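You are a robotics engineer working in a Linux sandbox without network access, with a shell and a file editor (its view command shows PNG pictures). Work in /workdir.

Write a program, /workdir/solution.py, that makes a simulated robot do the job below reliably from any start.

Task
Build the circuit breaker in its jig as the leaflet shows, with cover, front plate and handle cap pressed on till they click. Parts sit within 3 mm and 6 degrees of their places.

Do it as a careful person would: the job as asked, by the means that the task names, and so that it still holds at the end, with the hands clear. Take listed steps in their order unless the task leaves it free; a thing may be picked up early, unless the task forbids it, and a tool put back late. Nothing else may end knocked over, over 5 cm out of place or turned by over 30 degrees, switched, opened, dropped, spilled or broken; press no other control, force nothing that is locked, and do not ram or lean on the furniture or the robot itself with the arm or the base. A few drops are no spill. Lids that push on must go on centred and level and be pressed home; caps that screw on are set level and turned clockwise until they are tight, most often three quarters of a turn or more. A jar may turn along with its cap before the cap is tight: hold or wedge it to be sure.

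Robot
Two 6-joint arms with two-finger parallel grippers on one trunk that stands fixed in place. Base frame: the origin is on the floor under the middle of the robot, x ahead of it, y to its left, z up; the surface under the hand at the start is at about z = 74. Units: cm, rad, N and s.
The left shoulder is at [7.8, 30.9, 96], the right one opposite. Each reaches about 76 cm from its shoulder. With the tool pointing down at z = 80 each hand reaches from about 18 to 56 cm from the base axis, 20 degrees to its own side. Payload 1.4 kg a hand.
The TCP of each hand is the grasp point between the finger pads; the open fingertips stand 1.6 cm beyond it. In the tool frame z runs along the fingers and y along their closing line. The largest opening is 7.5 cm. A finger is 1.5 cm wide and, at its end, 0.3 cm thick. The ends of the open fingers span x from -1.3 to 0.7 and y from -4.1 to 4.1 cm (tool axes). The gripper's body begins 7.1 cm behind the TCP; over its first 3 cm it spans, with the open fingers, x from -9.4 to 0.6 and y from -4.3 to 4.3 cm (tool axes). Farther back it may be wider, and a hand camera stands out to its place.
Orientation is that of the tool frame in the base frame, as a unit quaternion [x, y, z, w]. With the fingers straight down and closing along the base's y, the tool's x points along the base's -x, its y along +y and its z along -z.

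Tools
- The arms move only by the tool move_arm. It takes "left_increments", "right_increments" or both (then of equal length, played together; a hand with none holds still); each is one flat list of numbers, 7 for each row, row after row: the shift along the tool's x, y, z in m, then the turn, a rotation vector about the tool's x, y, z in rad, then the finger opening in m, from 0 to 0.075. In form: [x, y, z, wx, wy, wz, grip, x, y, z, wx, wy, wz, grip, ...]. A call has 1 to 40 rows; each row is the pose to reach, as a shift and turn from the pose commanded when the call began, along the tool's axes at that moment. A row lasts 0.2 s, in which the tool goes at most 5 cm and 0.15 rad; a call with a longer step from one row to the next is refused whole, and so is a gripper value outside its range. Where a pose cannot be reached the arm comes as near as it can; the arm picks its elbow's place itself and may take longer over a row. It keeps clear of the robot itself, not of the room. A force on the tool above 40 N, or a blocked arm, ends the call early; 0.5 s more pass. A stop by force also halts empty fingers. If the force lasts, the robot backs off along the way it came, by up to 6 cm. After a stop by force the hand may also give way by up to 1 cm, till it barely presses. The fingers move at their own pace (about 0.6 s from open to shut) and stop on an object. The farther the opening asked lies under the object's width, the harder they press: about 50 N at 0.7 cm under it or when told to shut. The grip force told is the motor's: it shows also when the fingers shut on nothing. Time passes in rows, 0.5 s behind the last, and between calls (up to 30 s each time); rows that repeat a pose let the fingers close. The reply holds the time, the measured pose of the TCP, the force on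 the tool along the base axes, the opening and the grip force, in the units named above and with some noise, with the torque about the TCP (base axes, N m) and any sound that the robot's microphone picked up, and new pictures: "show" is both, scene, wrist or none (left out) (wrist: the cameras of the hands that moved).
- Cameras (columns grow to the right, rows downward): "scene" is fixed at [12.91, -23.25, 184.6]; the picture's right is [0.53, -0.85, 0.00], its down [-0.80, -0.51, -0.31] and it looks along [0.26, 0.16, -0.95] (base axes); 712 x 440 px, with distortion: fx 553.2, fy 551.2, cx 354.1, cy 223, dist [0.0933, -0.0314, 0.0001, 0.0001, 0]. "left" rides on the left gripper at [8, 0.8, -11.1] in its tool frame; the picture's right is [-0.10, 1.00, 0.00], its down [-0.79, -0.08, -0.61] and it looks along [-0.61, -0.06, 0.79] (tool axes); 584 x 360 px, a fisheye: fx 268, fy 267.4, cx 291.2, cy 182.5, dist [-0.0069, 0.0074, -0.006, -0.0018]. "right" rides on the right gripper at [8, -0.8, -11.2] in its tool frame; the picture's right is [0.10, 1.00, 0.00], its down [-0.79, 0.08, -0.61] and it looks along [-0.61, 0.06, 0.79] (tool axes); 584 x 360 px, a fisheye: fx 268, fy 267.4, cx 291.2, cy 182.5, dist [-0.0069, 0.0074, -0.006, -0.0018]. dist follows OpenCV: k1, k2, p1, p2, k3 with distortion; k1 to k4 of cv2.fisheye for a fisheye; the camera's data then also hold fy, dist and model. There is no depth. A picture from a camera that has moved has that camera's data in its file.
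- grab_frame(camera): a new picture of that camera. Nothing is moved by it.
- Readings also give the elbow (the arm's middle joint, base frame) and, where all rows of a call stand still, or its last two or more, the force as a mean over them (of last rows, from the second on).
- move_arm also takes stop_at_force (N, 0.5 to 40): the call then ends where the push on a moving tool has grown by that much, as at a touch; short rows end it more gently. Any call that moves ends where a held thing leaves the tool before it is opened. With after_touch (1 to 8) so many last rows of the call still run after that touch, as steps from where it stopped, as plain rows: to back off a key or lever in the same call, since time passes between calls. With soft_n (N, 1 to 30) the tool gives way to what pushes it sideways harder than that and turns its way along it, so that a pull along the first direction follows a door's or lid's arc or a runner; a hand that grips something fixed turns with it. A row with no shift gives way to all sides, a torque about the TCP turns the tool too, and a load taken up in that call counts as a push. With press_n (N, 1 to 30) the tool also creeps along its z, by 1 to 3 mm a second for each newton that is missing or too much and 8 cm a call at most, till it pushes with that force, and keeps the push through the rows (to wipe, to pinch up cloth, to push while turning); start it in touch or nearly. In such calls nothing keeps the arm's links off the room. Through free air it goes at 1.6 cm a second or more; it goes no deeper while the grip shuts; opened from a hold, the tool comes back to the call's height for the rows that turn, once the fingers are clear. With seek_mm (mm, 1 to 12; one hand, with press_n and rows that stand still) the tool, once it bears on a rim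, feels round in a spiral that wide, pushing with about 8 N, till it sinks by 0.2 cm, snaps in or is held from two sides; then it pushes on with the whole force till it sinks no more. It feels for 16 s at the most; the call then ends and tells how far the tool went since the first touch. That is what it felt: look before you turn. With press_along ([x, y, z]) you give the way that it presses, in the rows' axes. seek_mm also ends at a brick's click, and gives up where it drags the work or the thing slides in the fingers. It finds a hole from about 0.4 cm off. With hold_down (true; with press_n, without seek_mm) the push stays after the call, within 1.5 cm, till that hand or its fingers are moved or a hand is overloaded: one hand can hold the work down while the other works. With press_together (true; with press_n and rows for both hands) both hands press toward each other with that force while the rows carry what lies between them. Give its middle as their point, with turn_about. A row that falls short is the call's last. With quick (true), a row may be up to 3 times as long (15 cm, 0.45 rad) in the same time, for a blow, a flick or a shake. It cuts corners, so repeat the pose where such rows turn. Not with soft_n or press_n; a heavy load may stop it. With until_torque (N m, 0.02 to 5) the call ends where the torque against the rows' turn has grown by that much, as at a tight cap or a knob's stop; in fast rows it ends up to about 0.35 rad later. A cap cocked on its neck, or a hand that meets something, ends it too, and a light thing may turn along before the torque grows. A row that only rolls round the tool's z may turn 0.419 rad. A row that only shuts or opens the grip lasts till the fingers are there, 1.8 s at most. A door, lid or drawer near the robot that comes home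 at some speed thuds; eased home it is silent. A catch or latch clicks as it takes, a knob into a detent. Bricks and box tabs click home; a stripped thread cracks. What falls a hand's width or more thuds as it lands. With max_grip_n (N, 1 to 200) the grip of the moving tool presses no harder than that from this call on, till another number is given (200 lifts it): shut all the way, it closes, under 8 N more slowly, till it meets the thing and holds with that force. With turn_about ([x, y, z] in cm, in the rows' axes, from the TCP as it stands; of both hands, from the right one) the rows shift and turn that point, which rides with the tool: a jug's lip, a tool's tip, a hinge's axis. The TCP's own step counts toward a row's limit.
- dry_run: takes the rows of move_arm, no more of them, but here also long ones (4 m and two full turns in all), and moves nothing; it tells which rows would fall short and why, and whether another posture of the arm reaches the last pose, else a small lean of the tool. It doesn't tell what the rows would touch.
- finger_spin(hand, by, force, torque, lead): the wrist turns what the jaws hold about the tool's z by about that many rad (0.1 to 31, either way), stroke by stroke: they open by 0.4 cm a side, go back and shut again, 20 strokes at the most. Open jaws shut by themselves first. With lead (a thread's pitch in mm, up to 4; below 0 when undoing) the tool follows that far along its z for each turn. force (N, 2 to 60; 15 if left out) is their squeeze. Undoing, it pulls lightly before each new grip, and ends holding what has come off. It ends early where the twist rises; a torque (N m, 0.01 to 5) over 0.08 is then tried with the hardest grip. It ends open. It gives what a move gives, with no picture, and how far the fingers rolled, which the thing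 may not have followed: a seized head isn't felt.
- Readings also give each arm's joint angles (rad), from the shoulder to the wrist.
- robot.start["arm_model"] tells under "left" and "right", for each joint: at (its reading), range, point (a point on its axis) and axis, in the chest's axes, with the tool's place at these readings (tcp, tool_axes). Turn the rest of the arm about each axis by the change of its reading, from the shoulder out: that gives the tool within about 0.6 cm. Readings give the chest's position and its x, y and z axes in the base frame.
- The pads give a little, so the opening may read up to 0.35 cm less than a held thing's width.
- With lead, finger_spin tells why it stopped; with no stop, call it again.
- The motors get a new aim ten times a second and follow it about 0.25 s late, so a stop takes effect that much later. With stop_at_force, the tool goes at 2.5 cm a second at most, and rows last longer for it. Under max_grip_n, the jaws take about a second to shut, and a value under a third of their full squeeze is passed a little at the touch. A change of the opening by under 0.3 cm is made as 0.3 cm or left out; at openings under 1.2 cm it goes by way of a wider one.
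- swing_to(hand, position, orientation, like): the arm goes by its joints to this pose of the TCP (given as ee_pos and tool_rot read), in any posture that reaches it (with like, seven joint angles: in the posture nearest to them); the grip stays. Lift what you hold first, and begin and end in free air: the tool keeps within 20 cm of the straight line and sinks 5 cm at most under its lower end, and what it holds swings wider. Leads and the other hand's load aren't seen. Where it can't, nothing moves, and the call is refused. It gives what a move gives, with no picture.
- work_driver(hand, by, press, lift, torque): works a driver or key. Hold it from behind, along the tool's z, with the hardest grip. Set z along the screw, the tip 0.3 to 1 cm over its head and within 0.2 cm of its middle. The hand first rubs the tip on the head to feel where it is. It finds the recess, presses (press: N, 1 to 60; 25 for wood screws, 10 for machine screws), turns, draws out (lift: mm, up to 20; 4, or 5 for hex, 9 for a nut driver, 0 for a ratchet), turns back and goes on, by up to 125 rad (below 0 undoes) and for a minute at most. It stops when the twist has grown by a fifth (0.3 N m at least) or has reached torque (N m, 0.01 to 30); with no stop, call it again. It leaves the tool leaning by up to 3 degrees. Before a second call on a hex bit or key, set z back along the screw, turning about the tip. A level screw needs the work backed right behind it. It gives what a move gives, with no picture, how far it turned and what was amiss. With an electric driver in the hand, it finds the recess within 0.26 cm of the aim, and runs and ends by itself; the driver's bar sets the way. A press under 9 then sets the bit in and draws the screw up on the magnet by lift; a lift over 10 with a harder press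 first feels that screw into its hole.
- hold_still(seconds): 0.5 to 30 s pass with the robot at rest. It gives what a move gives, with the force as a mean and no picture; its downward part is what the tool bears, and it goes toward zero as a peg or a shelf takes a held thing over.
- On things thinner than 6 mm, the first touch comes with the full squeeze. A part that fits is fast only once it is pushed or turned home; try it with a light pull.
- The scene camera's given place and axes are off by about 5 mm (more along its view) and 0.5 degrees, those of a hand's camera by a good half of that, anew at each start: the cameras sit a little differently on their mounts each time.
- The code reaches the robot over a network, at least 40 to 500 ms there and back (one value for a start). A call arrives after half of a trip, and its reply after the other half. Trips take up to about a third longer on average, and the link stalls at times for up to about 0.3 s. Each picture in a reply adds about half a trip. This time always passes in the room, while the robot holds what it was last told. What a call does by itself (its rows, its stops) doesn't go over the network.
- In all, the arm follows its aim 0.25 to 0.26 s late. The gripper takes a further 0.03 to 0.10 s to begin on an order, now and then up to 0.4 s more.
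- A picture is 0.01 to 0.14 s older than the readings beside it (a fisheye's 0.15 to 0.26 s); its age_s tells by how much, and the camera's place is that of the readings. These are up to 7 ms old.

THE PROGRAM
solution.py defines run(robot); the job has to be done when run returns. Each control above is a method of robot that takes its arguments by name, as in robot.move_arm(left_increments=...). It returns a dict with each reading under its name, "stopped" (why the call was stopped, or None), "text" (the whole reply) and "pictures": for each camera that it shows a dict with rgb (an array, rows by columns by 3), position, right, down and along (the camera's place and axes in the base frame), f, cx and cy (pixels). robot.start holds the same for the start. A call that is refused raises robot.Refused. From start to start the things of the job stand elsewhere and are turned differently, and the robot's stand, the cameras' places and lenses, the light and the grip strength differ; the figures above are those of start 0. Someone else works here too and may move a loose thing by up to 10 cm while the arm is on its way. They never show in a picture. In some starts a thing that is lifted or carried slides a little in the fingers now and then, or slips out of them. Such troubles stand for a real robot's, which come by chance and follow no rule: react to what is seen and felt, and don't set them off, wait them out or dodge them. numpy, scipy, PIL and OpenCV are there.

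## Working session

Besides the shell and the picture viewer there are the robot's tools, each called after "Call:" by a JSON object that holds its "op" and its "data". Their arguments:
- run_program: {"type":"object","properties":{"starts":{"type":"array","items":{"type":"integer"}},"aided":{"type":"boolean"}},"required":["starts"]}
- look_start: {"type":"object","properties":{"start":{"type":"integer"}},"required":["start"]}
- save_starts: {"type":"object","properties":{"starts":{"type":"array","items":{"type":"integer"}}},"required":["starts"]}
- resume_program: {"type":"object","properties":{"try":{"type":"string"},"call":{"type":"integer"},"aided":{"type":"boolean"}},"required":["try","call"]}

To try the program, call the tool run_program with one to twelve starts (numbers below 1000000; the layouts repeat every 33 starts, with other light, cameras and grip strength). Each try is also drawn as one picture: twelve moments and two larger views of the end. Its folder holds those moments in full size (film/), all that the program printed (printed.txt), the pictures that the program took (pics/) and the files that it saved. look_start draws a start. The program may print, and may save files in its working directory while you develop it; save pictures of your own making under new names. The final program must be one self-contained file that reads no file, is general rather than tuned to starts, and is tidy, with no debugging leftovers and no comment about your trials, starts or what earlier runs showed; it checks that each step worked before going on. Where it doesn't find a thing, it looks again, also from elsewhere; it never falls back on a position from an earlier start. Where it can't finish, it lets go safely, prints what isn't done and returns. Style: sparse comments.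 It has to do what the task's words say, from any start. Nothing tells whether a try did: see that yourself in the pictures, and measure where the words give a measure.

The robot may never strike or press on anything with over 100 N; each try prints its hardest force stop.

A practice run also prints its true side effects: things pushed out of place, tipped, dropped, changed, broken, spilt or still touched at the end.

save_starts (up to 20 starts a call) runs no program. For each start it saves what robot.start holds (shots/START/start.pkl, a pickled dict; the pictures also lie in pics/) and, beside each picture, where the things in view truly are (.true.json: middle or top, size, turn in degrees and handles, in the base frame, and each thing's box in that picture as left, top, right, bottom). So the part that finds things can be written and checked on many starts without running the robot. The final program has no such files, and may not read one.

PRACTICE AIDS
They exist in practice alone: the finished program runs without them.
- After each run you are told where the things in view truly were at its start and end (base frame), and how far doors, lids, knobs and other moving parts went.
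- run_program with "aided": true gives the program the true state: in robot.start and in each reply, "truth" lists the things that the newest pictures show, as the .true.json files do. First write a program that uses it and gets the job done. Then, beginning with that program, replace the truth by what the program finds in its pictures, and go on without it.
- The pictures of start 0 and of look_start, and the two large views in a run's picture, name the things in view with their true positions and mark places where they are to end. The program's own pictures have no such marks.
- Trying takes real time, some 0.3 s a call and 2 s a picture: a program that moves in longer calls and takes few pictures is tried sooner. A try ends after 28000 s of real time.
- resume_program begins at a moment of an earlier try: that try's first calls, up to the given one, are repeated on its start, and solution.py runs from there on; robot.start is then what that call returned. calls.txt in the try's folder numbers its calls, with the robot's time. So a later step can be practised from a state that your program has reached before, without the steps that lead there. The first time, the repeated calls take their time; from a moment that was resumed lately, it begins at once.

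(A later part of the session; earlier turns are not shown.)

```bash
cd /workdir && cat src/l_work.py
```

```text
# ---------------------------------------------------------------- taking and putting down

def stand_off(world, plan):
    arm, tool, relief = plan.arm, plan.thing.place @ plan.grasp, world.relief()
    arm.grip = plan.opening
    top = shifted(tool, EZ * (relief.headroom(arm, tool) + 0.7))
    for back in (3, 1.5, 0):
        way = np.array([shifted(top, -tool[:3, 2] * s) for s in np.linspace(0, back, 4)])
        if arm.room(way).min() > 0 and relief.air(arm, way).min() > 0.5:
            break
    return way[-1]


def grab(world, plan):
    arm, thing = plan.arm, plan.thing
    tool, high = thing.place @ plan.grasp, np.inf
    for allowed in (0.3, 0.35, 0.5, 0.6):
        arm.stroke(tool, world.relief().headroom(arm, tool))
        off = untwist(inv(tool) @ arm.tool)  # dev
        say('   at', off[:3], np.degrees(off[3:]), arm.force)
        before, high = high, arm.tool[2, 3] - tool[2, 3]
        down = high < max(0.7, before - 0.25) and norm(arm.learn(0.7, 0.7)) < allowed
        if down or high > max(0.7, before - 0.25):
            break
    if not down:
        raise Trouble('the fingers do not get down round the %s' % thing.kind.name, thing.middle)
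    if plan.grasps is PINCHES:
        arm.lower(shifted(tool, -EZ), 1)
    arm.set_grip(0)
    say('   grip %.2f of %.2f' % (arm.opening, plan.width))
    if not max(plan.width - 0.4, plan.width / 3) < arm.opening < plan.span + 0.3:
        arm.release(plan.opening)
        raise Trouble('the fingers missed the %s' % thing.kind.name, thing.middle)
    world.things.remove(thing)
    for other in filter(is_stray, world.things):
        other.astray |= norm(other.middle - thing.middle) < 8
    arm.held = Held(world, arm, thing, inv(plan.shut @ twist(untwist(inv(tool) @ arm.tool) * (1, 0, 1, 0, 1, 0))))
    arm.held.astray = thing.kind is BARRIER or isinstance(plan.grasps, Clutches) or has_toppled(thing)


def fetch(world, plan, wary):
    arm, thing = plan.arm, plan.thing
    near = stand_off(world, plan)
    world.travel(arm, shifted(near, EZ * 2), plan.opening)
    arm.rehearse(near)
    if is_stray(thing):
        return grab(world, plan)
    view = arm.picture()
    confirm(world, view, thing)
    signs = cap_signs(world, view, thing) if thing.kind is CAP else [0]
    if signs[0] < max(signs) - 0.4:
        thing.sure = False
        raise Trouble('the handle cap lies another way round')
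    if wary and intruder(world, view, (thing.place @ plan.grasp)[:3, 3], 7, thing):
        raise Trouble('something stands next to the %s' % thing.kind.name, thing.middle)
    tight = plan.drop or thing.kind is BARRIER and plan.drop == 0
    lean = min(tilt(near @ DOWN) / 40, 1.1) ** 2 if tight else 0  # a leaning hand tends to take a part too deep
    plan.grasp = plan.grasp @ pose(EZ * -arm.overshoot * lean)
    grab(world, plan)
    arm.overshoot = np.clip(arm.overshoot + 0.6 * lean * (inv(plan.shut) - arm.held.place)[2, 3], 0, 0.45)


def hand_over(world, plan):
    """Each hand comes in from its own side; the one that gives keeps still till the other has hold."""
    giver, onward, taker = plan.arm, plan.onward, plan.onward.arm
    offered, away = plan.goal @ inv(giver.held.place), retreat(giver)
    waiting = shifted(plan.goal @ onward.grasp, EZ * 6 - away)
    world.travel(giver, shifted(offered, away))
    world.drive(taker, waiting, onward.opening)
    giver.slide(offered)
    onward.thing = Thing(BARRIER, giver.tool @ giver.held.place)
    world.things.append(onward.thing)
    try:
        near = stand_off(world, onward)
        taker.slide(near)
        taker.rehearse(near)
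        grab(world, onward)
    except Trouble as trouble:
        world.things.remove(onward.thing)
        taker.slide(shifted(taker.tool, EZ * 3))
        taker.slide(waiting)
        raise Trouble(str(trouble))
    giver.release(giver.opening + 1.6)
    giver.slide(giver.tool @ pose(EZ * -5), 1.5)
    giver.slide(shifted(giver.tool, away))


def let_go(world, arm, place, host=None):
    """Opens the fingers as wide as there is room for and takes the hand up. Gives the part and the pose that it was let go at."""
    held, relief = arm.held, world.relief()
    arm.relax()
    tool = arm.tool
    least = np.clip(relief.gap(tool, held.width + 0.4), 0.05, 0.35) - 0.05
    spreads = list(itertools.takewhile(lambda s: relief.gap(tool, held.width + s + 0.4) > least, np.arange(0.3, 2, 0.2)))
    thing = Thing(held.kind, place, host, True)
    thing.home = True if not host or held.kind.clicks and arm.clicked else None
    world.things.append(thing)
    arm.release(held.width + max(spreads + [0.6]))
    arm.slide(shifted(arm.tool, EZ * (world.relief().headroom(arm, arm.tool) + 1)), 1.2)
    return thing, tool


def put_down(world, arm, goal, wary):
    held, kind = arm.held, arm.held.kind
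    tool = goal @ inv(held.place)
    near = shifted(tool, EZ * (world.relief().headroom(arm, tool) + 2.5))
    world.travel(arm, shifted(near, EZ * 2))
    arm.rehearse(near)
    view = arm.picture()
    held.slid(world, view)
    middle = apply(goal, kind.shape.centre)
    if wary and intruder(world, view, middle, kind.shape.radius + 3):
        raise Trouble('the spot for the %s is not free' % kind.name, middle)
    tool = goal @ inv(held.place)
    if arm.room(tool) < -0.1 or world.relief().gap(tool, held.width) < -0.3:
        tool = shifted(near, -EZ * (apply(near @ held.place, kind.shape.points)[:, 2].min() - TABLE))
    arm.stroke(shifted(tool, -EZ * 0.6), near[2, 3] - tool[2, 3] - 1)
    say('   down', (arm.tool @ held.place - goal)[:3, 3], arm.force)
    if arm.tool[2, 3] > tool[2, 3] + (1.6 if held.astray else 0.7):
        raise Trouble('the spot for the %s is not free' % kind.name, middle)
    thing, _ = let_go(world, arm, flattened(kind, arm.tool @ held.place))
    thing.astray = held.astray


def set_aside(world, arm):
    """Puts what the hand holds on a free spot of the table."""
    kind, relief, now = arm.held.kind, world.relief(), arm.tool @ arm.held.place
    goals = np.array([shifted(turn(EZ, a), spot) @ pose(-apply(rest, kind.shape.centre) * (1, 1, 0)) @ rest
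                      for rest in kind.rests for spot in free_spots(world, kind, relief) for a in range(0, 360, 15)])
    tools = goals @ inv(arm.held.place)
    cost = strain(arm, tools, 4) + np.linalg.norm(tools[:, :3, 3] - arm.tool[:3, 3], axis=1) / 30 + DICE.random(len(tools))
    cost += 9 * np.maximum(0.2 - relief.gap(tools, arm.opening + 1.5), 0) - 4 * goals[:, 2, :3] @ now[2, :3]
    put_down(world, arm, goals[np.argmin(cost)], False)


def drag_way(world, arm, thing):
    """The poses by which the shut fingertips draw a part nearer by its top, if there is room for that."""
    relief, (x, y, _), steps = world.relief([thing]), thing.middle - arm.chain.base, np.arange(9)
    bearing, points = np.degrees(np.arctan2(y, x)), apply(thing.place, thing.kind.shape.marks)
    top = points[points[:, 2] > points[:, 2].max() - 0.3].mean(0) + 0.2 * EZ
    for aside, lean, roll in itertools.product((0, 20, -20, 40, -40), range(40, 75, 2), (-90, 90)):
        shifts = np.outer(0.5 - steps, turn(EZ, bearing + aside)[:3, 0])
        way = np.array([pose(top + shift) @ turn(EZ, bearing) @ turn(EY, 2 * k - lean) @ DOWN @ turn(EZ, roll) @ pose(EZ * -1.63)
                        for k, shift in enumerate(shifts)])
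        if arm.room(way).min() > 0 and min(relief.gap(way, 0.0).min(), relief.over(points + shifts[1:, None] + EZ, relief.fine).min()) > 0.6:
            return way


def draw_near(world, thing):
    arm = world.nearest_arms(thing.middle)[0]
    way = drag_way(world, arm, thing)
    if way is not None:
        over = shifted(way[0], EZ * 3)
        say('   drag', way[0][:3, 3], way[-1][:3, 3], tilt(way[0] @ DOWN))
        world.travel(arm, shifted(over, EZ * 3), 0)
        arm.rehearse(over)
        arm.stroke(way[0], 3)
        say('   at', (arm.tool - way[0])[:3, 3], arm.force)
        arm.follow(arm.aim(way) + 3 * arm.levers(thing.middle) / STIFFNESS, 0.6)
        say('   at', (arm.tool - way[-1])[:3, 3], arm.force)
        arm.picture()  # dev
        arm.relax()
        arm.slide(shifted(arm.tool, EZ * 6), 1.2)


# ---------------------------------------------------------------- fitting a part in

class Doubt:
    """How far a part may truly be from where it is believed to be, narrowed down by where it comes to rest."""

    SPOTS = np.array(list(itertools.product(np.arange(-0.48, 0.5, 0.04), repeat=2)))

    def __init__(self, sight, vague):
        self.errors = (DICE.standard_t(4, (3000, 3)) * 0.05 + DICE.standard_t(3, (3000, 1)) * 0.1 * sight) * vague
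        self.short, self.weights = 0.4 * DICE.random(3000) ** 4, np.ones(3000)

    def passing(self, xy, play, blur):
        off = np.abs(xy[..., None, :] + self.errors[:, :2])
        return 0.9 / (1 + np.exp(np.minimum((off - play) / blur, 30))).prod(-1)

    def aim(self, gates):
        return self.SPOTS[np.argmax(self.passing(self.SPOTS, gates[:, 1:].min(0), 0.03) @ self.weights)]

    def through(self, rest, gates, lowest, highest):
        """Takes in where the part came to rest; gives the chance that it has passed these guides."""
        z, free, held_up = rest[2] + self.errors[:, 2], 1, 0.003
        for level, *play in gates:
            passes = self.passing(rest[:2], play, 0.02)
            held_up, free = held_up + free * (1 - passes) * np.exp(-0.5 * ((z - level) / 0.1) ** 2), free * passes
        down = free * np.exp(-0.5 * ((z - np.clip(z, lowest, highest + self.short)) / 0.1) ** 2)
        self.weights, chance = self.weights * (held_up + down), self.weights @ down
        return chance / self.weights.sum()


def peck(arm, seat, top, levels, depth):
    """Lowers the held part over its seat to that depth under each level, till it is held up. Gives where it has got to."""
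    levels = np.hstack([levels[0]] + [np.linspace(a, b, int((a - b) / (depth + 0.3)) + 2)[1:] for a, b in zip(levels, levels[1:])])
    for k, z in enumerate(levels):
        tool = shifted(seat @ inv(arm.held.place), EZ * z)
        if k:
            arm.lower(tool, levels[k - 1] - z)
        else:
            arm.stroke(tool, top - z)
            arm.learn(0.3)
        off = untwist(inv(seat) @ arm.tool @ arm.held.place)
        say('   peck', off[:3], np.degrees(off[3:]), '%.2f' % z, arm.force, arm.clicked)
        if off[2] > z + 0.56 * depth:
            break
    return off[:3]


def feel_in(world, plan):
    """Brings the held part down into its seat, a little aside each time that it comes to rest on a rim."""
    arm, held, kind, relief = plan.arm, plan.arm.held, plan.thing.kind, world.relief()
    seat, doubt, lag, arm.clicked = world.jig.place @ plan.goal, None, np.zeros(3), False
    tool = seat @ inv(held.place)
    top = max(relief.headroom(arm, tool), kind.gates[0, 0] + 0.6)
    edge_on = kind is BARRIER or abs(tool[0, :3] @ held.sight) > 0.74
    world.travel(arm, shifted(tool, EZ * (top + 2.3)))
    arm.rehearse(shifted(tool, EZ * (top + 0.3)))
    depth = np.clip(arm.give(seat[:3, 3], 2.5), 0.9, 1.7)

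    def hover():
        arm.slide(shifted(arm.tool, EZ * (max(top + 1.5, 5.5) - (arm.tool @ held.place - seat)[2, 3])), 1.5)

    for attempt in range(24):
        moved = not doubt
        if kind is BARRIER:
            hover()
        if attempt % 3 == 1 or not doubt:
            view = arm.picture()
            seen = find_seat(world, view, kind, plan.goal)
            seat = seat @ twist(untwist(inv(seat) @ seen) / 2) if doubt else seen
            moved |= held.slid(world, view)
        if edge_on and moved and kind is not BARRIER:
            hover()
        if edge_on and moved or kind is BARRIER:
            side = side_view(world, arm, plan.goal)
            moved |= bool(side) and measure_held(world, arm, side, plan.goal, seat, 0 if moved else 0.2)
        if moved:
            tool = world.jig.place @ plan.goal @ inv(held.place)
            doubt = Doubt(held.deep * held.sight @ held.place[:3, :3], held.vague)
            drop = max(0.1 - relief.holding(tool, held.width), 0)
            if drop > max(kind.drop + 0.3, kind.gates[-1, 0] / 2) or arm.room(tool) < -0.1:
                raise Trouble('the %s sits badly in the fingers' % kind.name)
            top = max(relief.headroom(arm, tool), kind.gates[0, 0] + 0.6)
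            floor = drop - 0.3 if drop > 0.3 else -depth
            gates = kind.gates[kind.gates[:, 0] > min(floor + 0.25, kind.gates[0, 0] - 0.01)]
        aim = np.r_[doubt.aim(gates), 0] - lag
        miss = peck(arm, seat @ pose(aim), top, sorted({max(z - depth, floor) for z in (*gates[:, 0], 0)}, reverse=True), depth)
        chance = doubt.through(aim + miss, gates, -9 if drop else 0, max(drop, 0.3 * kind.clicks))
        lag += 0.25 * (np.clip(miss, -0.15, 0.15) - lag) * (1, 1, 0)
        say('   aim', aim[:2], 'through %.2f drop %.2f' % (chance, drop))
        if chance > max(0.9 - 0.1 * attempt, 0.5) or arm.clicked and kind.clicks:
            return
    raise Trouble('the %s does not go in' % kind.name)


def push(world, arm, tool, width, forces):
    """Presses with the fingertips on the top of a part, over where they held it."""
    opening, back = arm.grip, arm.tool
    arm.set_grip(width - 1.1)
    arm.stroke(shifted(tool, -EZ * (world.relief().gap(tool, arm.grip) + 0.4)), 2.4)
    arm.press(apply(arm.tool, (0.1, 0, 1.6)), forces)
    arm.slide(back, 1.2)
    arm.set_grip(opening)


def take_back(world, plan, thing, place, grasp):
    """Takes hold again of a part that lies askew in its seat."""
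    again = copy.copy(plan)
    again.thing, again.opening, again.grasp, again.shut = thing, plan.arm.grip, grasp, grasp
    seat, thing.local = thing.local, place
    try:
        grab(world, again)
    finally:
        thing.local = seat


def settle(world, plan, thing, tool, fussy):
    """Sees to it that a part which was let go at that pose is home."""
    arm, kind, back, opening = plan.arm, thing.kind, plan.arm.tool, plan.arm.grip
    for pushes in range(3):
        home, place = sits(world, arm, thing)
        if home and not kind.clicks:
            thing.local = place
            return
        say('   DOES NOT SIT')
        off = np.full(6, 9) if place is None else np.abs(untwist(inv(thing.local) @ place))
        if (off > (1.2, 1.2, 3, 0.3, 0.3, 0.3)).any():
            raise Trouble('the %s is not in its place' % kind.name)
        if norm(arm.tool - back) > 1:
            world.travel(arm, shifted(back, EZ * 2), opening)
            arm.slide(back)
        if pushes == 2 or off[:2].max() > 0.5:
            break
        push(world, arm, tool, plan.width, FIRM if kind.clicks else (8,))
        if kind.clicks and arm.clicked:
            return
    if fussy:
        take_back(world, plan, thing, place, inv(thing.place) @ tool)
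        raise Trouble('the %s does not sit right' % kind.name)
    world.doubts.append('the %s may not be home' % kind.name)


def insert(world, plan, troubles):
    arm, held, kind, seat = plan.arm, plan.arm.held, plan.thing.kind, world.jig.place @ plan.goal
    try:
        feel_in(world, plan)
    except Trouble:
        if not arm.held and norm((arm.tool @ held.place - seat)[:2, 3]) < 4:
            world.things.append(Thing(kind, plan.goal, world.jig, True))
            world.things[-1].home = None
        if arm.held and troubles > 1 and not world.occupant(COVER, COVER.seats[0]):
            for thing in [t for t in world.things if t.host is world.jig]:  # one of them may be in its way
                thing.home = None
        raise
    if kind.clicks and not arm.clicked:
        arm.press(apply(arm.tool @ held.place, kind.shape.centre), FIRM)
        if not arm.clicked and norm((arm.tool @ held.place - seat)[:3, 3]) > 0.8:
            raise Trouble('the %s does not click' % kind.name)
    say('   end', untwist(inv(seat) @ arm.tool @ held.place)[:3])
    thing, tool = let_go(world, arm, plan.goal, world.jig)
    if not thing.home:
        settle(world, plan, thing, tool, troubles < 6)
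        thing.home = True


def empty_hands(world):
    for arm in world.arms:
        if arm.held:
            set_aside(world, arm)


def next_move(world, kind, seat):
    things = [t for t in world.all(kind) if t.host is not world.jig]
    if not things:
        look_everywhere(world, kind)
        raise Trouble('no %s is to be seen' % kind.name)
    for thing in things:
        if thing.astray:
            examine_stray(world, thing)
        if not thing.sure:
            examine(world, thing)
    plan, middle = plan_move(world, things, seat), things[0].middle
    if np.isinf(plan.cost):
        if kind is not BARRIER and min(norm(middle - arm.chain.base) for arm in world.arms) > 58:
            draw_near(world, things[0])
        raise Trouble('the %s cannot be taken hold of where it lies' % kind.name, middle)
    return plan


def carry_out(world, plan, troubles):
    """Does what is left to do of a plan."""
    if not any(arm.held for arm in world.arms):
        fetch(world, plan, troubles < 2)
    if plan.onward and plan.arm.held:
        hand_over(world, plan)
    plan = plan.onward or plan
    if plan.drop is None:
        put_down(world, plan.arm, plan.goal, troubles < 2)
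    else:
        insert(world, plan, troubles)
        if plan.thing.kind in ORDER[:ORDER.index(COVER)]:
            check_neighbours(world, plan.arm)


def put_right(world):
    """Looks after the parts in the jig that may not be home, and takes out one that is not. Gives that move."""
    for thing in [t for t in world.things if t.home is None]:
        recheck(world, thing)
    for thing in [t for t in world.things if not t.home] + [t for t in world.loose() if t.kind is not BARRIER and overlap(t, world.jig)]:
        if thing.astray:
            examine_stray(world, thing)
        plan = cheapest(relay(world, thing, rest=rest) for rest in {0, rest_of(thing.kind, thing.place)})
        if plan.cost > 9:
            plan = cheapest([plan, relay(world, thing, rest=None)])
        if np.isinf(plan.cost):
            world.things.remove(thing)
            raise Trouble('the %s lies askew in the jig, out of reach of the fingers' % thing.kind.name, thing.middle)
        thing.home = None if thing.host else True
        return plan


def advance(world):
    """Brings the next part to its seat, by way of other spots on the table where need be."""
    troubles, spot, plan, left, kind = 0, None, None, len(open_steps(world)), open_steps(world)[0][0]
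    for _ in range(26):
        try:
            if spot is not None:
                look_again(world, spot, kind)
                spot = None
            mark(world, troubles)
            if not any(arm.held and arm.held.kind is BARRIER and arm.held.troubles < 2 for arm in world.arms):
                plan = None
                empty_hands(world)
                world.solve(1)
                plan = put_right(world)
                if not plan and len(open_steps(world)) < left:
                    return
                plan = plan or next_move(world, *open_steps(world)[0])
            say(plan.thing.kind.name, (plan.onward or plan).goal[:3, 3], describe(world, plan))
            carry_out(world, plan, troubles)
        except Trouble as trouble:
            say('TROUBLE', trouble)
            troubles, spot = troubles + 1, trouble.spot
            if troubles > 11:
                raise
            if plan:
                plan.shun()
            for arm in world.arms:
                if arm.held:
                    arm.held.troubles += 1
    raise Trouble('a part cannot be brought to its place')


def clear_away(world):
    for _ in range(4):
        try:
            empty_hands(world)
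            for arm in world.arms:
                world.park(arm)
            return
        except Trouble as trouble:
            print('While clearing away:', trouble)


def open_steps(world):
    return [(kind, seat) for kind in ORDER for seat in kind.seats if not world.all(JIG) or not world.occupant(kind, seat)]


def run(robot):
    world = World(robot)
    try:
        take_stock(world)
        while open_steps(world):
            advance(world)
    except Trouble as trouble:
        print('Stopped: %s. Not fitted: %s.' % (trouble, ', '.join(kind.name for kind, _ in open_steps(world))))
    clear_away(world)
    if world.doubts:
        print('Not sure: %s.' % '; '.join(world.doubts))
    elif not open_steps(world):
        print('The circuit breaker is built.')
```

```bash
cd /workdir && grep -n -E "drag|TROUBLE|  at " runs/031_start13/say.txt | awk -F: '$1>0' | cut -c1-200 | tail -n 32; echo; grep -E "drag|TROUBLE|  at " runs/031_start46/say.txt | cut -c1-200 | tail -n 32; awk '$1>=100 && $1<=116' runs/031_start46/say.txt | cut -c1-220
```

```text
6:45    at [ 0.   -0.04 -0.13] [-0.08  0.24  0.15] [0.1 0.5 1. ]
28:64    at [-0.02  0.   -0.1 ] [ 0.03 -0.17  0.15] [0.1 0.4 0.9]
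39:78    at [-0.09 -0.02 -0.03] [-0.01 -0.19 -0.08] [-0.1  0.   0.9]
61:97    at [-0.13 -0.03 -0.17] [-0.13 -0.13  0.09] [1.  0.2 0.6]
72:111    at [-0.12 -0.06  0.06] [ 0.35 -0.27  0.05] [0.  0.5 1.7]
95:131    at [-0.05 -0.02 -0.03] [-0.25 -0.02  0.15] [0.5 0.6 0.8]
117:150    at [-0.17 -0.13 -0.03] [ 0.05 -0.05 -0.14] [-0.9  0.5  1.4]
135:164    drag [77.95 16.79 78.85] [70.36 18.2  79.21] 59.99999999999999
138:169    at [0.15 0.05 0.44] [-5.5  0.8  2.8]
139:170    at [-1.86  0.64 -3.45] [ 7.4 -0.6 -3.1]
140:173 TROUBLE the splitter pack cannot be taken hold of where it lies
146:178    drag [78.34 16.48 78.75] [70.73 17.92 79.13] 64.0
149:182    at [0.19 0.04 0.42] [-8.1  1.4  3.8]
150:183    at [-1.72  0.79 -3.44] [ 3.2 -0.4 -1.5]
151:186 TROUBLE the splitter pack cannot be taken hold of where it lies
157:191 TROUBLE the splitter pack is not where it was
162:200    drag [75.91 18.67 78.1 ] [68.35 19.91 78.4 ] 50.0
165:205    at [ 0.04 -0.07  0.35] [-3.7 -0.8  2.3]
166:206    at [-1.21  0.73 -2.65] [ 4.3  1.1 -0.3]
167:209 TROUBLE the splitter pack cannot be taken hold of where it lies
177:226    at [0.15 0.01 0.  ] [-0.02 -0.1   0.02] [-1.7  1.4  0.6]
189:241    at [-0.03 -0.06 -0.01] [ 0.05 -0.33 -0.03] [0.5 0.4 0.9]

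45    at [ 0.07 -0.02 -0.  ] [-0.07  0.2  -0.16] [-1.4 -0.3  1.5]
64    at [-0.07 -0.01 -0.04] [ 0.19 -0.    0.15] [1.  0.1 1.4]
78    at [-0.07  0.08 -0.02] [-0.11 -0.01 -0.04] [-0.6  0.3  0.2]
98    at [-0.14 -0.06 -0.1 ] [ 0.08 -0.39 -0.12] [-0.2 -0.3  1.9]
112    at [-0.02 -0.07  0.08] [-0.03 -0.09  0.19] [0.2 0.  0.5]
144 TROUBLE the fixed contact is not in its place
150 TROUBLE the fixed contact is not in its place
173    at [-0.09  0.01 -0.08] [ 0.04 -0.2   0.15] [0.2 0.5 0.9]
187    at [-0.06 -0.06 -0.06] [-0.15 -0.35 -0.04] [ 0.3 -0.3  0.8]
209    at [-0.19 -0.09 -0.03] [ 0.05 -0.32  0.11] [-1.3 -0.4  0.3]
228    at [-0.13 -0.07 -0.04] [ 0.37  0.13 -0.35] [-0.5  0.1  2.1]
241    drag [77.89 16.69 78.85] [70.3  18.11 79.21] 59.99999999999999
246    at [0.22 0.03 0.56] [-4.5  0.6  2.5]
247    at [-1.63  0.66 -3.4 ] [ 4.3 -0.9 -1.2]
250 TROUBLE the splitter pack cannot be taken hold of where it lies
255    drag [78.47 16.45 78.75] [70.86 17.89 79.13] 64.0
259    at [0.21 0.01 0.59] [-3.8  0.   2.2]
260    at [-1.5   0.63 -3.4 ] [ 3.7 -0.6 -1.8]
263 TROUBLE the splitter pack cannot be taken hold of where it lies
268    drag [78.45 16.44 78.75] [70.84 17.88 79.13] 64.0
271    at [ 0.15 -0.02  0.54] [-5.2  0.9  2.3]
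272    at [-1.74  0.64 -3.37] [ 4.   0.2 -2. ]
275 TROUBLE the splitter pack cannot be taken hold of where it lies
280 TROUBLE the splitter pack is not where it was
284 TROUBLE the splitter pack is not where it was
288 TROUBLE the splitter pack is not where it was
292 TROUBLE the splitter pack is not where it was
298 TROUBLE the splitter pack is not where it was
302 TROUBLE the splitter pack is not where it was
306 TROUBLE the splitter pack is not where it was
310 TROUBLE the splitter pack is not where it was
314 TROUBLE the splitter pack is not where it was
100    held 0.76 [-0.11  0.03 -0.28] [-0.01 -0.15  0.16] bias 0.11
102    rehearsed [-0.22  0.04 -0.4 ]
103    still 0.59 of 0.59
104    down [-0.11  0.06  0.25] [-2.   0.7  7.3]
107 MARK 0
107 fixed contact [ 5.16 -3.4   1.31] fixe [41. 11.] Ry35/35d0.1=5.3
110    rehearsed [0.14 0.17 0.35]
111    sight 0.91+0.79 [ 0.17 -0.28  0.16] -1.0
111    solved [0.02 0.03 0.04] [0.05 0.06 0.  ]
112    at [-0.02 -0.07  0.08] [-0.03 -0.09  0.19] [0.2 0.  0.5]
113    grip 1.91 of 2.00
114    held 0.86 [ 0.07 -0.04  0.  ] [-0.01 -0.02  0.01] bias 0.15
116    rehearsed [-0.12 -0.03 -0.26]
```

```bash
cd /workdir && cat src/f_arm.py && ls runs/031_start13/pics | tail -n 30 | tr '\n' ' '
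```

```text
# ---------------------------------------------------------------- an arm

SLIDING = np.array([5, 12, 4, 5, 5, 6]) / 1000  # how far a moving joint trails its command
DOWNWARD = np.array([-1, 1, 1, -1, -1, -1])  # the way that each joint turns at the end of a downward stroke
LEAD, RUN_UP = SLIDING * DOWNWARD, np.array([25, 25, 30, 40, 25, 25]) / 1000 * DOWNWARD
STIFFNESS = np.array([80, 80, 80, 10, 10, 10])  # N m a rad
OPEN, FIRM = 7.5, (20, 29, 36)


class Arm:
    """One arm. Its errors: joint offsets (6), sag (4), place of its base (6) and of its camera (6)."""

    def __init__(self, robot, side):
        self.robot, self.side, self.chain = robot, side, Chain(robot.start, side)
        self.errors, self.trim, self.overshoot, self.grip = np.zeros(22), np.zeros(3), 0.15, OPEN
        self.held, self.latest, self.clicked, self.arrived, self.last_held = None, None, False, True, np.eye(4)
        self.note(robot.start)
        self.command = self.reading
        self.told_mount = self.mount = inv(self.reading) @ View(robot.start['pictures'][side]).told

    def note(self, reply):
        self.reading = pose(reply[self.side + '_ee_pos'], Rotation.from_quat(reply[self.side + '_tool_rot']).as_matrix())
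        self.q, self.opening = self.chain.inverse(self.reading), reply[self.side + '_opening']
        self.force = np.array(reply[self.side + '_wrist_force'])
        if self.held:
            self.last_held = self.tool @ self.held.place

    def stand(self, errors):
        return pose(self.chain.base) @ twist(errors[10:16]) @ pose(-self.chain.base)

    def true(self, q, errors=None, loads=None):
        errors = self.errors if errors is None else errors
        loads = self.chain.loads(q) if loads is None else loads
        return self.stand(errors) @ self.chain.forward(q + errors[:6] + loads * np.r_[0, errors[6:10], 0])

    def aim(self, t):
        """The joint readings at which the tool truly is at t."""
        q = bent = self.chain.inverse(inv(self.stand(self.errors)) @ t) - self.errors[:6]
        for _ in range(2):
            q = bent - self.chain.loads(q) * np.r_[0, self.errors[6:10], 0]
        return q

    def room(self, t):
        return self.chain.room(self.aim(t))

    @property
    def tool(self):
        return self.true(self.q)

    @property
    def eye(self):
        return twist(self.errors[16:]) @ self.mount

    def picture(self):
        view = View(self.robot.grab_frame(camera=self.side)['pictures'][self.side])
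        view.arm, view.opening, view.held, view.beside = self, self.opening, self.held, []
        view.q = self.chain.inverse(view.told @ inv(self.told_mount))
        self.locate(view)
        self.latest = view
        return view

    def locate(self, view):
        view.tool = self.true(view.q)
        view.place = view.tool @ self.eye

    def play(self, path, grip=None):
        """Commands these joint angles, one a row."""
        self.grip = self.grip if grip is None else float(np.clip(grip, 0, OPEN))
        path = np.vstack([self.chain.inverse(self.command), self.chain.within(path)])
        pieces = (self.lengths(path) / 4.3).astype(int) + 1
        poses = self.chain.forward(np.vstack([np.linspace(a, b, n + 1)[1:] for a, b, n in zip(path, path[1:], pieces)]))
        for part in np.array_split(poses, (len(poses) + 39) // 40):
            rows = np.c_[untwist(inv(self.command) @ part), np.full(len(part), self.grip)] / (100, 100, 100, 1, 1, 1, 100)
            try:
                reply = self.robot.move_arm(**{self.side + '_increments': rows.ravel().tolist()})
            except self.robot.Refused as refusal:
                raise Trouble('a move was refused: %s' % refusal)
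            self.note(reply)
            self.clicked |= any(sound in str(reply.get('heard')) for sound in ('snap', 'click'))
            if 'heard' in reply or reply['stopped']:  # dev
                say('   HEARD', reply.get('heard'), reply['stopped'])
            short = re.search(r'out of reach.*?row (\d+)', reply['text'])
            if short:  # dev
                say('   SHORT', reply['text'][short.start():][:150].split('\n')[0])
            self.command = part[int(short[1]) - 1 if short else -1]
            if reply['stopped']:
                self.command, self.trim = self.reading, np.zeros(3)
            self.arrived = not (short or reply['stopped'])
            if not self.arrived:
                break
        if self.held and (self.opening < self.held.width / 2 or 'left the tool' in str(reply['stopped'])):
            kind, self.held = self.held.kind, None
            raise Trouble('the %s slipped out of the fingers' % kind.name, self.tool[:3, 3])

    def follow(self, path, speed, grip=None):
        """Runs along a path of joint readings, leading each joint by its friction."""
        lead, last, rows = np.zeros(6), self.q, []
        for q in self.timed(path, speed):
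            moving = np.abs(q - last) > 0.0015
            lead, last = np.where(moving, np.sign(q - last) * SLIDING, lead), np.where(moving, q, last)
            rows.append(q + lead)
        self.play(np.array(rows + rows[-1:]), grip)

    def lengths(self, path):
        t = self.chain.forward(path)
        steps = untwist(inv(t[:-1]) @ t[1:])
        return np.maximum(np.linalg.norm(steps[:, :3], axis=1), np.linalg.norm(steps[:, 3:], axis=1) * 30)

    def timed(self, path, speed):
        """Rows along a finely given path, easing in and out; speed in cm a row."""
        along = np.r_[0, np.cumsum(self.lengths(path) + 1e-9)]
        count = int(along[-1] / speed) + 1
        pace = np.r_[0.3, 0.65, np.ones(count - 1), 0.65, 0.3] if count > 1 else np.ones(1)
        marks = np.cumsum(pace) / pace.sum() * along[-1]
        return np.stack([np.interp(marks, along, joint) for joint in path.T], 1)

    def line(self, a, b):
        shift, swing = b[:3, 3] - a[:3, 3], rotvec(b[:3, :3] @ a[:3, :3].T)
        shares = np.linspace(0, 1, int(norm(shift) + 20 * norm(swing)) + 2)
        return self.aim(np.array([pose(a[:3, 3] + s * shift, rot(s * swing) @ a[:3, :3]) for s in shares]))

    def slide(self, t, speed=2.0):
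        self.follow(self.line(self.tool, t), speed)

    def descent(self, t, length):
        return self.aim(np.array([shifted(t, EZ * h) for h in np.r_[np.linspace(length, 0, int(length / 0.4) + 2), 0]]))

    def stroke(self, t, length):
        """Comes down to a pose from that far above it, each joint from the same side every time."""
        down = self.descent(t, length)
        up = self.line(self.tool, shifted(self.tool, EZ * max(t[2, 3] + length - self.tool[2, 3], 0)))
        way = self.timed(np.vstack([up, np.linspace(up[-1], down[0] - RUN_UP, 20)]), 1.8)
        self.play(np.vstack([way, down[0] - np.outer((1, 0.65, 0.3), RUN_UP), down]) + LEAD)

    def lower(self, t, length):
        self.play(self.descent(t, length)[1:] + LEAD)

    def learn(self, across, down=0.0):
        """Takes shares of how far the last stroke has missed as an error in what is believed to be commanded."""
        meant = self.chain.forward(self.chain.inverse(self.command) - LEAD)
        miss = np.clip(self.reading[:3, 3] - meant[:3, 3], (-1.2, -1.2, -0.45), 1.2)
        if self.arrived:
            trim = np.clip(self.trim + miss * (across, across, down), -0.8, 0.8)
            self.command = shifted(self.command, trim - self.trim) @ pose(r=rot(untwist(inv(meant) @ self.reading)[3:] * down / 4))
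            self.trim = trim
        return miss

    def rehearse(self, t):
        for _ in range(3):
            self.stroke(t, 1.2)
            miss, self.trim = self.learn(0.7, 0.9), np.zeros(3)
            say('   rehearsed', miss)
            if norm(miss[:2]) < 0.35 and abs(miss[2]) < 0.44:
                break

    def levers(self, point):
        """The torque of each joint for each newton that the hand pushes down with at a point."""
        q = self.q + self.errors[:6]
        pivots = np.vstack([self.chain.base, self.chain.joints(q)])[[0, 1, 2, 3, 4, 4]]
        return (self.chain.axes(q) * np.cross(apply(inv(self.stand(self.errors)), point) - pivots, -EZ)).sum(1) / 100

    def give(self, point, force):
        """How far the arm yields at a point to such a push."""
        return 100 * force * (self.levers(point) ** 2 / STIFFNESS).sum()

    def press(self, point, forces):
        """Pushes straight down at a point, harder each time till it clicks: each joint's spring is loaded with its share."""
        start, levers, load, gain = self.q + LEAD, self.levers(point), 3, 1
        for force in forces:
            self.play(start + np.outer(np.r_[np.linspace(load, force * gain, 7), [force * gain] * 3], levers / STIFFNESS))
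            say('   pressed', force, self.force, self.clicked)
            if self.clicked:
                break
            load, gain = force * gain, np.clip(gain * force / max(norm(self.force), 1), 0.7, 1.3)
        self.relax()

    def relax(self):
        path = np.array([self.chain.inverse(self.command), self.q])
        self.play(np.linspace(*path, int(self.lengths(path)[0] / 2.5) + 2)[1:])

        for _ in range(3):
            self.play(np.tile(self.chain.inverse(self.command), (2, 1)), opening)
            if self.arrived:
                break

    def release(self, opening):
        """Opens the fingers, but does not leave them wedged between other things."""
        self.held, shut = None, self.opening
        self.set_grip(opening)
        if self.opening < self.grip - 0.08: say('   WEDGED', self.opening, self.grip)  # dev
        if self.opening < self.grip - 0.08:
            self.set_grip(max(self.opening - 0.3, (self.opening + shut) / 2 + 0.03))
235_right.json 235_right.png 243_left.json 243_left.png 248_left.json 248_left.png 251_left.json 251_left.png 253_left.json 253_left.png 255_left.json 255_left.png 258_right.json 258_right.png 263_left.json 263_left.png 266_left.json 266_left.png 270_left.json 270_left.png 279_right.json 279_right.png 282_right.json 282_right.png 286_right.json 286_right.png 289_left.json 289_left.png 294_right.json 294_right.png 
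```

```bash
cd /workdir && ls runs/031_start13/pics | awk -F_ '$1>=160 && $1<=226' | grep png | tr '\n' ' '; echo; awk '$1>=160 && $1<=212' runs/031_start13/say.txt | cut -c1-180; cat runs/031_start13/calls.txt | sed -n '166,174p' | cut -c1-200
```

```text
161_right.png 164_right.png 168_left.png 174_right.png 179_left.png 182_left.png 187_left.png 190_right.png 195_left.png 203_left.png 209_left.png 211_left.png 218_left.png 223_left.png 225_left.png 
160    peck [-0.02  0.04  0.74] [ 0.48  0.34 -0.09] 0.78 [-0.6  0.2 -0.1] False
160    aim [-0. -0.] through 0.99 drop 1.08
160    end [-0.1   0.12  0.75]
164    jig 0.66 568 [0.03 0.22 0.11] [0.3  0.27 0.32]
164    sits 0.70 162
164    off [-0.15  0.07  0.15] [-0.26  0.09  0.57] misfit 1.8
164    jig 0.66 562 [0.04 0.2  0.12] [0.3  0.27 0.32]
164 MARK 0
164 MARK 0
164    drag [77.95 16.79 78.85] [70.36 18.2  79.21] 59.99999999999999
167    rehearsed [ 0.14 -0.1   0.46]
168    rehearsed [ 0.11 -0.05 -0.04]
169    at [0.15 0.05 0.44] [-5.5  0.8  2.8]
170    at [-1.86  0.64 -3.45] [ 7.4 -0.6 -3.1]
173 TROUBLE the splitter pack cannot be taken hold of where it lies
176    still there? trip unit [68.28  6.33 76.16] 1.20 [0.77]
176    still there? splitter pack [78.75 16.51 75.97] 1.75 [0.8]
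176    looked; missing []
176 MARK 1
178    astray splitter pack 1.67 [78.85 16.28 75.97] [0. 0. 1.] | 1.40 [78.96 16.27 75.98] [-0.  0. -1.] | 1.36 [78.82 16.28 75.97] [0. 0. 1.] | 1.08 [78.49 16.49 75.97] [0. 0. 1.]
178    drag [78.34 16.48 78.75] [70.73 17.92 79.13] 64.0
180    rehearsed [-0.25 -0.   -0.45]
181    rehearsed [ 0.    0.05 -0.09]
182    at [0.19 0.04 0.42] [-8.1  1.4  3.8]
183    at [-1.72  0.79 -3.44] [ 3.2 -0.4 -1.5]
186 TROUBLE the splitter pack cannot be taken hold of where it lies
189    still there? trip unit [68.27  6.34 76.16] 1.23 [0.76]
189    still there? splitter pack [79.18 16.19 75.97] -0.80 [0.04]
189    looked; missing []
189 MARK 2
191    astray splitter pack 0.00 [50.89 22.5  81.49] [-1.    0.01  0.09] | 0.00 [51.8  22.3  81.51] [ 0.99 -0.02  0.1 ] | -0.92 [81.77 15.39 75.51] [0. 1. 0.] |
191 TROUBLE the splitter pack is not where it was
193    still there? trip unit [68.24  6.4  76.16] 1.27 [0.75]
193    looked; missing []
193 MARK 3
200    astray splitter pack 1.05 [76.44 18.46 75.51] [ 0. -1.  0.] | 0.13 [48.31 -1.55 80.15] [ 0.13  0.99 -0.09] | -0.46 [55.58 22.44 82.31] [-0.9   0.05 -0.42] | -0.11 [50.7   1.
200    drag [75.91 18.67 78.1 ] [68.35 19.91 78.4 ] 50.0
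203    rehearsed [0.24 0.04 0.75]
204    rehearsed [ 0.03 -0.   -0.15]
205    at [ 0.04 -0.07  0.35] [-3.7 -0.8  2.3]
206    at [-1.21  0.73 -2.65] [ 4.3  1.1 -0.3]
209 TROUBLE the splitter pack cannot be taken hold of where it lies
212    still there? trip unit [68.28  6.33 76.16] 1.20 [0.75]
212    still there? splitter pack [76.44 18.46 75.51] -0.22 [0.25]
212    looked; missing []
212 MARK 4
166 477.4 s move_arm
167 479.8 s move_arm
168 483.1 s move_arm
169 487.4 s move_arm
170 492.0 s move_arm
171 492.2 s grab_frame
172 493.1 s move_arm
173 495.8 s move_arm
174 499.7 s move_arm
```

```bash
cd /workdir && cat src/g_relief.py && sed -n 1,175p src/j_plan.py
```

```text
# ---------------------------------------------------------------- free room

def lattice(x0, x1, y0, y1, z0, z1, step):
    ticks = [np.linspace(a, b, int((b - a) / step + 0.9) + 1) for a, b in ((x0, x1), (y0, y1), (z0, z1))]
    points = np.array(list(itertools.product(*ticks)))
    return points[((points == (x0, y0, z0)) | (points == (x1, y1, z1))).any(1)]


FINGER_POINTS = np.array([(x, y, z) for z in np.r_[1.63:0:-0.2, -0.1:-1.5:-0.3, -2:-6.2:-0.7] for near, far, inner, outer in [finger_at(z)]
                          for x in np.linspace(far - 0.2, near, int((near - far) / 0.3) + 2) for y in (inner, outer)])
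HAND_POINTS = np.vstack([lattice(-9.4, 0.8, -4.6, 4.6, -10, -7, 1.6), lattice(6.3, 9.7, -2.4, 2.4, -13.5, -10, 1.6),
                         lattice(0.8, 6.3, -1, 1, -12, -10.5, 1.6), lattice(-8.5, 0, -4.5, 4.5, -26, -12, 2.5)])
TRUNK = [v for _, v in [box('black', 0, 16.3, -43, 43, 0, 87)] + mirrored([peg('black', (6, 30, 0), 9, 101)])]


def finger_points(opening):
    half = FINGER_POINTS + np.multiply.outer(opening, EY / 2)[..., None, :]
    return np.concatenate([half, half * (1, -1, 1)], -2)


class Relief:
    """The height of whatever stands over each spot of the table, each thing grown by its margin."""

    CELL, CORNER, SIZE = 0.1, np.array([0.0, -90.0]), (1100, 1800)

    def __init__(self, things):
        self.fine = np.full(self.SIZE, TABLE, np.float32)
        solids = [(v, 0) for v in TRUNK] + [(apply(place, v) + EZ * margin * (margin > self.CELL), margin)
                                            for shape, place, margin in things for v in shape.solids]
        for v, margin in sorted(solids, key=lambda s: s[0][:, 2].max()):
            hull = cv2.convexHull(((v[:, :2] - self.CORNER)[:, ::-1] * 16 / self.CELL).astype(np.int32))
            cv2.fillConvexPoly(self.fine, hull, float(v[:, 2].max()), shift=4)
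            if margin >= self.CELL:
                cv2.polylines(self.fine, [hull], True, float(v[:, 2].max()), int(2 * margin / self.CELL), shift=4)
        self.wide = cv2.dilate(self.fine, np.ones((21, 21), np.uint8))

    def over(self, points, heights):
        cells = np.rint((points[..., :2] - self.CORNER) / self.CELL).astype(int)
        row, column = np.clip(cells[..., 0], 0, self.SIZE[0] - 1), np.clip(cells[..., 1], 0, self.SIZE[1] - 1)
        return (points[..., 2] - heights[row, column]).min(-1)

    def gap(self, tools, opening):
        """How far the hand could sink from each of these poses."""
        if tools.ndim > 2 and len(tools) > 100:
            return np.concatenate([self.gap(tools[k:k + 100], opening[k:k + 100] if np.ndim(opening) else opening)
                                   for k in range(0, len(tools), 100)])
        return np.minimum(self.over(apply(tools, finger_points(opening)), self.fine),
                          self.over(apply(tools, HAND_POINTS), self.wide) - 0.6)

    def holding(self, tools, width):
        """The same for fingers that hold a part and have to let go of it."""
        return np.minimum(self.gap(tools, np.maximum(width - 0.2, 0)), self.gap(tools, width + 0.5))

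    def air(self, arm, tools):
        """The same, with a wide berth and with what the hand holds."""
        points = [HAND_POINTS, finger_points(max(arm.opening, arm.grip))[::5]]
        if arm.held:
            points.append(apply(arm.held.place, arm.held.kind.shape.marks[::4]))
        return self.over(apply(tools, np.vstack(points)), self.wide)

    def headroom(self, arm, tool):
        """How far over a pose a stroke has to begin."""
        return max(0.5 - self.air(arm, np.array([tool, arm.true(arm.aim(tool) - RUN_UP * (1, 0, 0, 0, 1, 1))])).min(), 1.5)


def route(arm, goal, relief):
    """A path of joint readings to a pose: up, across and down; drawn in on the way where need be."""
    start, chain = arm.tool, arm.chain
    if relief.over(apply(goal, HAND_POINTS), relief.fine) < 0:
        raise OutOfReach('no room for the %s hand' % arm.side)
    for least, drawn_in, rise in itertools.product((-0.1, -9), (False, True), (0, 1.5, 3, 5, 7, 10, 13, 17)):
        level = max(start[2, 3], goal[2, 3]) + rise
        for low in (True, False):
            tops = [shifted(t, EZ * (rise if low else level - t[2, 3])) for t in (start, goal)]
            stops = [arm.aim(t) for t in tops]
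            if drawn_in:
                stops[1:1] = [chain.inverse(shifted(turn(EZ, np.degrees(q[0])) @ shifted(DOWN, (28, 0, 0)),
                                                    (*chain.base[:2], 100))) for q in stops]
            across = np.vstack([np.linspace(a, b, int(np.abs(a - b).max() * 40) + 2) for a, b in zip(stops, stops[1:])])
            if chain.room(across).min() > least and relief.air(arm, arm.true(chain.within(across))).min() > 1.5:
                return chain.within(np.vstack([arm.line(start, tops[0]), across, arm.line(tops[1], goal)]))
    raise OutOfReach('no free way for the %s hand' % arm.side)


# ---------------------------------------------------------------- planning a move

PAD = np.array([(x, 0, z) for z in np.arange(1.58, -0.8, -0.1) for x in np.arange(0.55, finger_at(z)[1], -0.1)])
LEANS = [*range(-180, 180, 10), -45, -35, 35, 45]
SPREADS = (0.3, 0.9, 1.5, 2.2)
BENCH = pose((50, 0, TABLE + 20))
DICE = np.random.default_rng(0)


class Grasps:
    """The ways to hold a kind of part: the tool's poses in the part's frame, before and after the fingers shut.

    Askew they reach farther: as they shut they turn the part into line, or tilt a barrier in its slot.
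    """

    def __init__(self, kind, askew, rest):
        found, self.kind = [], kind
        for n, (axes, reluctance, *bounds) in enumerate(kind.holds):
            lo, hi = np.reshape(bounds, (3, 2)).T
            for axis, lean, flip in itertools.product(map('xyz'.index, axes), LEANS, (0, 180)):
                tool = turn(EZ, 90 * (axis == 0)) @ turn(EX, 90 * (axis == 2)) @ turn(EY, lean) @ DOWN @ turn(EZ, flip)
                ticks = [np.linspace(a, b, 2 * int((b - a) / 1.2) + 3) for a, b in zip(lo, hi)]
                ticks[2], ticks[axis] = np.arange(hi[2] - 0.1, lo[2], -0.2), [(lo[axis] + hi[axis]) / 2]
                tips = np.array(list(itertools.product(*ticks)))
                tools = shifted(np.tile(tool, (len(tips), 1, 1)), tips - 1.63 * tool[:3, 2])
                pads = apply(tools, PAD)
                on = ((pads > lo) & (pads < hi)).all(2)
                area = on.sum(1) * 0.01 + 1e-9
                middle = (pads * on[..., None]).sum(1) * 0.01 / area[:, None]
                cost = reluctance + 1.2 / area + 0.3 * np.linalg.norm((middle - kind.balance)[:, :2], axis=1)
                width, across = (hi - lo)[[axis, 1 - axis]]
                span = width + min(across, 3) * abs(np.sin(np.radians(askew)))
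                about = EX if kind is BARRIER else kind.rests[rest][2, :3]
                aside = np.cross(about, np.eye(3)[axis]) * width / 2 * np.tan(np.radians(askew))
                least = np.minimum(*[((pads + s > lo) & (pads + s < hi)).all(2).sum(1) for s in (aside, -aside)]) * 0.01
                for i in np.flatnonzero((area > 0.7) & (least > 0.55) & (on[:, -len(PAD) // 8:].mean(1) < 0.2)):
                    pivot = pose(EZ * 0.75 if kind is BARRIER else middle[i])
                    slanted = pivot @ turn(about, askew) @ inv(pivot) @ tools[i]
                    found.append((slanted, tools[i], width, span, cost[i] + abs(askew) / 10, hash((n, axis, lean, flip))))
        self.poses, self.shut, self.width, self.span, self.cost, self.family = map(np.array, zip(*found))

    @functools.lru_cache(None)
    def lying(self, rest):
        """How much wider than the part the fingers may open round it as it lies (0: they don't fit), and the gap under them."""
        place = BENCH @ self.kind.rests[rest]
        relief, tools, (spread, gap) = Relief([(self.kind.shape, place, 0)]), place @ self.poses, np.zeros((2, len(self.cost)))
        i = np.flatnonzero((tools[:, 2, 2] < -0.3) & (np.abs(tools[:, 2, 1]) < 0.2))
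        gap[i] = relief.gap(tools[i], np.minimum(self.span[i] + SPREADS[0] + 0.2, OPEN))
        i = np.flatnonzero(gap > 0.2)
        for more in SPREADS[1:]:
            i = i[relief.gap(tools[i], np.minimum(self.span[i] + more + 0.2, OPEN)) > 0.2]
            spread[i] = more
        return spread, gap

    def usable(self, rest):
        return self.lying(rest)[0] > 0

    def fitting(self, place, relief, i):
        """For the grasps i of a part that lies there: the cost of how tight it is, and the opening to come with."""
        tools, (own, gap) = place @ self.poses[i], self.lying(rest_of(self.kind, place))
        spread, left = np.zeros(len(i)), np.flatnonzero(own[i] > 0)
        for more in SPREADS:
            left = left[(own[i[left]] >= more) & (relief.gap(tools[left], np.minimum(self.span[i[left]] + more, OPEN)) > 0.2)]
            spread[left] = more
        cost = np.where(spread > 0.5, 0.5 / np.maximum(spread, 0.5) ** 2, np.inf) + 2 * np.maximum(0.6 - gap[i], 0)
        return cost, np.minimum(self.span[i] + spread, OPEN)

    def leaders(self, cost, each=1):
        """The cheapest grasps of each family."""
        order = np.argsort(cost)[:np.isfinite(cost).sum()]
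        return np.array([i for f in np.unique(self.family[order]) for i in order[self.family[order] == f][:each]], int)


class Makeshifts(Grasps):
    """Grasps for a part that has fallen."""

    def __init__(self, kind, poses, shut, width, span, cost, family):
        self.kind, self.poses, self.shut, self.family = kind, poses, shut, family
        self.width, self.span, self.cost = (values + np.zeros(len(poses)) for values in (width, span, cost))

    def lying(self, rest):
        return np.full(len(self.poses), SPREADS[-1]), np.ones(len(self.poses))


class Pinches(Makeshifts):
    """The ways to take up a barrier that lies flat: by its edges, with the fingertips on the table."""

    def __init__(self):
        ways = itertools.product((0.7, 1.3), (-90, 90), range(-45, 46, 15), (0, 180))
        poses = np.array([pose(EZ * z) @ turn(EX, side + lean) @ turn(EZ, 90) @ DOWN @ turn(EZ, flip) @ pose(EZ * -1.5)
                          for z, side, lean, flip in ways])
        super().__init__(BARRIER, np.vstack([poses, CAPSIZE @ poses]), np.vstack([poses, poses]), 5.5, 5.5, 0, np.arange(2 * len(poses)))

    def fitting(self, place, relief, i):
        cost, opening = super().fitting(shifted(place, EZ * 0.6), relief, i)
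        return np.where((abs(place[2, 0]) < 0.35) & ((place @ self.poses[i])[:, 2, 2] < -0.6), cost, np.inf), opening


class Clutches(Makeshifts):
    """Rough holds from above on a part in whatever attitude: good enough to carry it to the open table."""

    def __init__(self, thing):
        points = apply(thing.place, np.vstack([DICE.dirichlet([0.2] * len(v), 300) @ v for v in thing.kind.shape.solids]))
        balance, found = pose(apply(thing.place, thing.kind.balance)), []
        for yaw, lean, x, z in itertools.product(range(0, 360, 10), range(-45, 46, 15), (-1.4, -0.7, 0, 0.7, 1.4), (-2.6, -1.9, -1.2, -0.5)):
            tool = balance @ turn(EZ, yaw) @ turn(EY, lean) @ DOWN @ pose((x, 0, z))
            own = apply(inv(tool), points)
            own = own[(own[:, 0] > finger_at(own[:, 2])[1] - 0.2) & (own[:, 0] < 0.8) & (own[:, 2] < 1.8)]
            pads = own[(own[:, 0] < 0.5) & (own[:, 2] < 1.2) & (own[:, 2] > -1)]
            if len(pads) > 10 and np.ptp(own[:, 1]) < OPEN - 0.8:
                low, high = own[:, 1].min(), own[:, 1].max()
                aside = pads[pads[:, 1].argmin()] - pads[pads[:, 1].argmax()]
                cost = 1.3 * (high - low) + aside[1] + np.hypot(x, z + 0.7) / 2 + DICE.random() / 3
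                found.append((tool @ pose(EY * (low + high) / 2), high - low, cost, yaw * 100 + lean))
        tools, span, cost, family = map(np.array, zip(*found))
        super().__init__(thing.kind, inv(thing.place) @ tools, inv(thing.place) @ tools, 0.6, span, cost, family)


known_grasps, PINCHES = functools.lru_cache(None)(Grasps), Pinches()


def grasps_of(kind):
    return known_grasps(kind, 0, 0)


def ways_to_take(thing, askew):
    """The grasps for a part as it lies. If it leans, the fingers come level and right it as they shut."""
    if has_fallen(thing):
        return PINCHES
    ways = known_grasps(thing.kind, askew, rest_of(thing.kind, thing.place) if askew else 0)
    if not (thing.host and thing.home):
        pads = thing.place @ ways.poses @ pose(EZ * 0.8)
        closing, rise = pads[:, :3, 1], pads[:, 2:3, 1]
        swing = np.cross(EZ, closing) * np.tan(np.where(abs(rise) < 0.6, rise, 0))
        pads[:, :3, :3] = Rotation.from_rotvec(swing).as_matrix() @ pads[:, :3, :3]
        ways, lying = copy.copy(ways), ways.lying
        ways.poses, ways.lying = inv(thing.place) @ pads @ pose(EZ * -0.8), lying
    return ways


def is_stray(thing):
    return thing.kind is BARRIER and not thing.host


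def has_fallen(thing):
    return is_stray(thing) and (abs(thing.place[2, 1]) > 0.5 or thing.place[2, 2] < -0.5)


def has_toppled(thing):
    """A part that does not stand on its foot is easily misread; it is best stood up and looked at again."""
    return thing.kind is not CAP and rest_of(thing.kind, thing.place) > 0


def rest_of(kind, place):
    return int(np.argmax([rest[2, :3] @ place[2, :3] for rest in kind.rests]))


def strain(arm, tools, rise, fussy=1.0):
    """What it costs to work at these poses and up to that far over them. A stretched arm is unsteady."""
    low, high, lean = arm.aim(tools), arm.aim(shifted(tools, EZ * rise)), tilt(tools @ DOWN)
    room = np.minimum(arm.chain.room(low), arm.chain.room(high))
    awkward = (lean / 45) ** 2 + (lean / 60) ** 6 + 8 * np.maximum(0.8 - np.minimum(low, high)[..., 2], 0) ** 2
    return np.where(room > 0.03, fussy * awkward + 0.03 / np.maximum(room, 0.03), np.inf)


class Plan:
    """One move of a part with one hand: to its seat (goal in the jig, with a drop), to the table or to the other hand (onward)."""

    def __init__(self, cost, thing, arm=None, grasps=None, i=0, opening=0, goal=None, drop=None, onward=None):
        self.cost, self.thing, self.arm, self.opening = cost, thing, arm, opening
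        self.goal, self.drop, self.onward = goal, drop, onward
        if grasps:
            self.grasp, self.shut, self.width, self.span = grasps.poses[i], grasps.shut[i], grasps.width[i], grasps.span[i]
```

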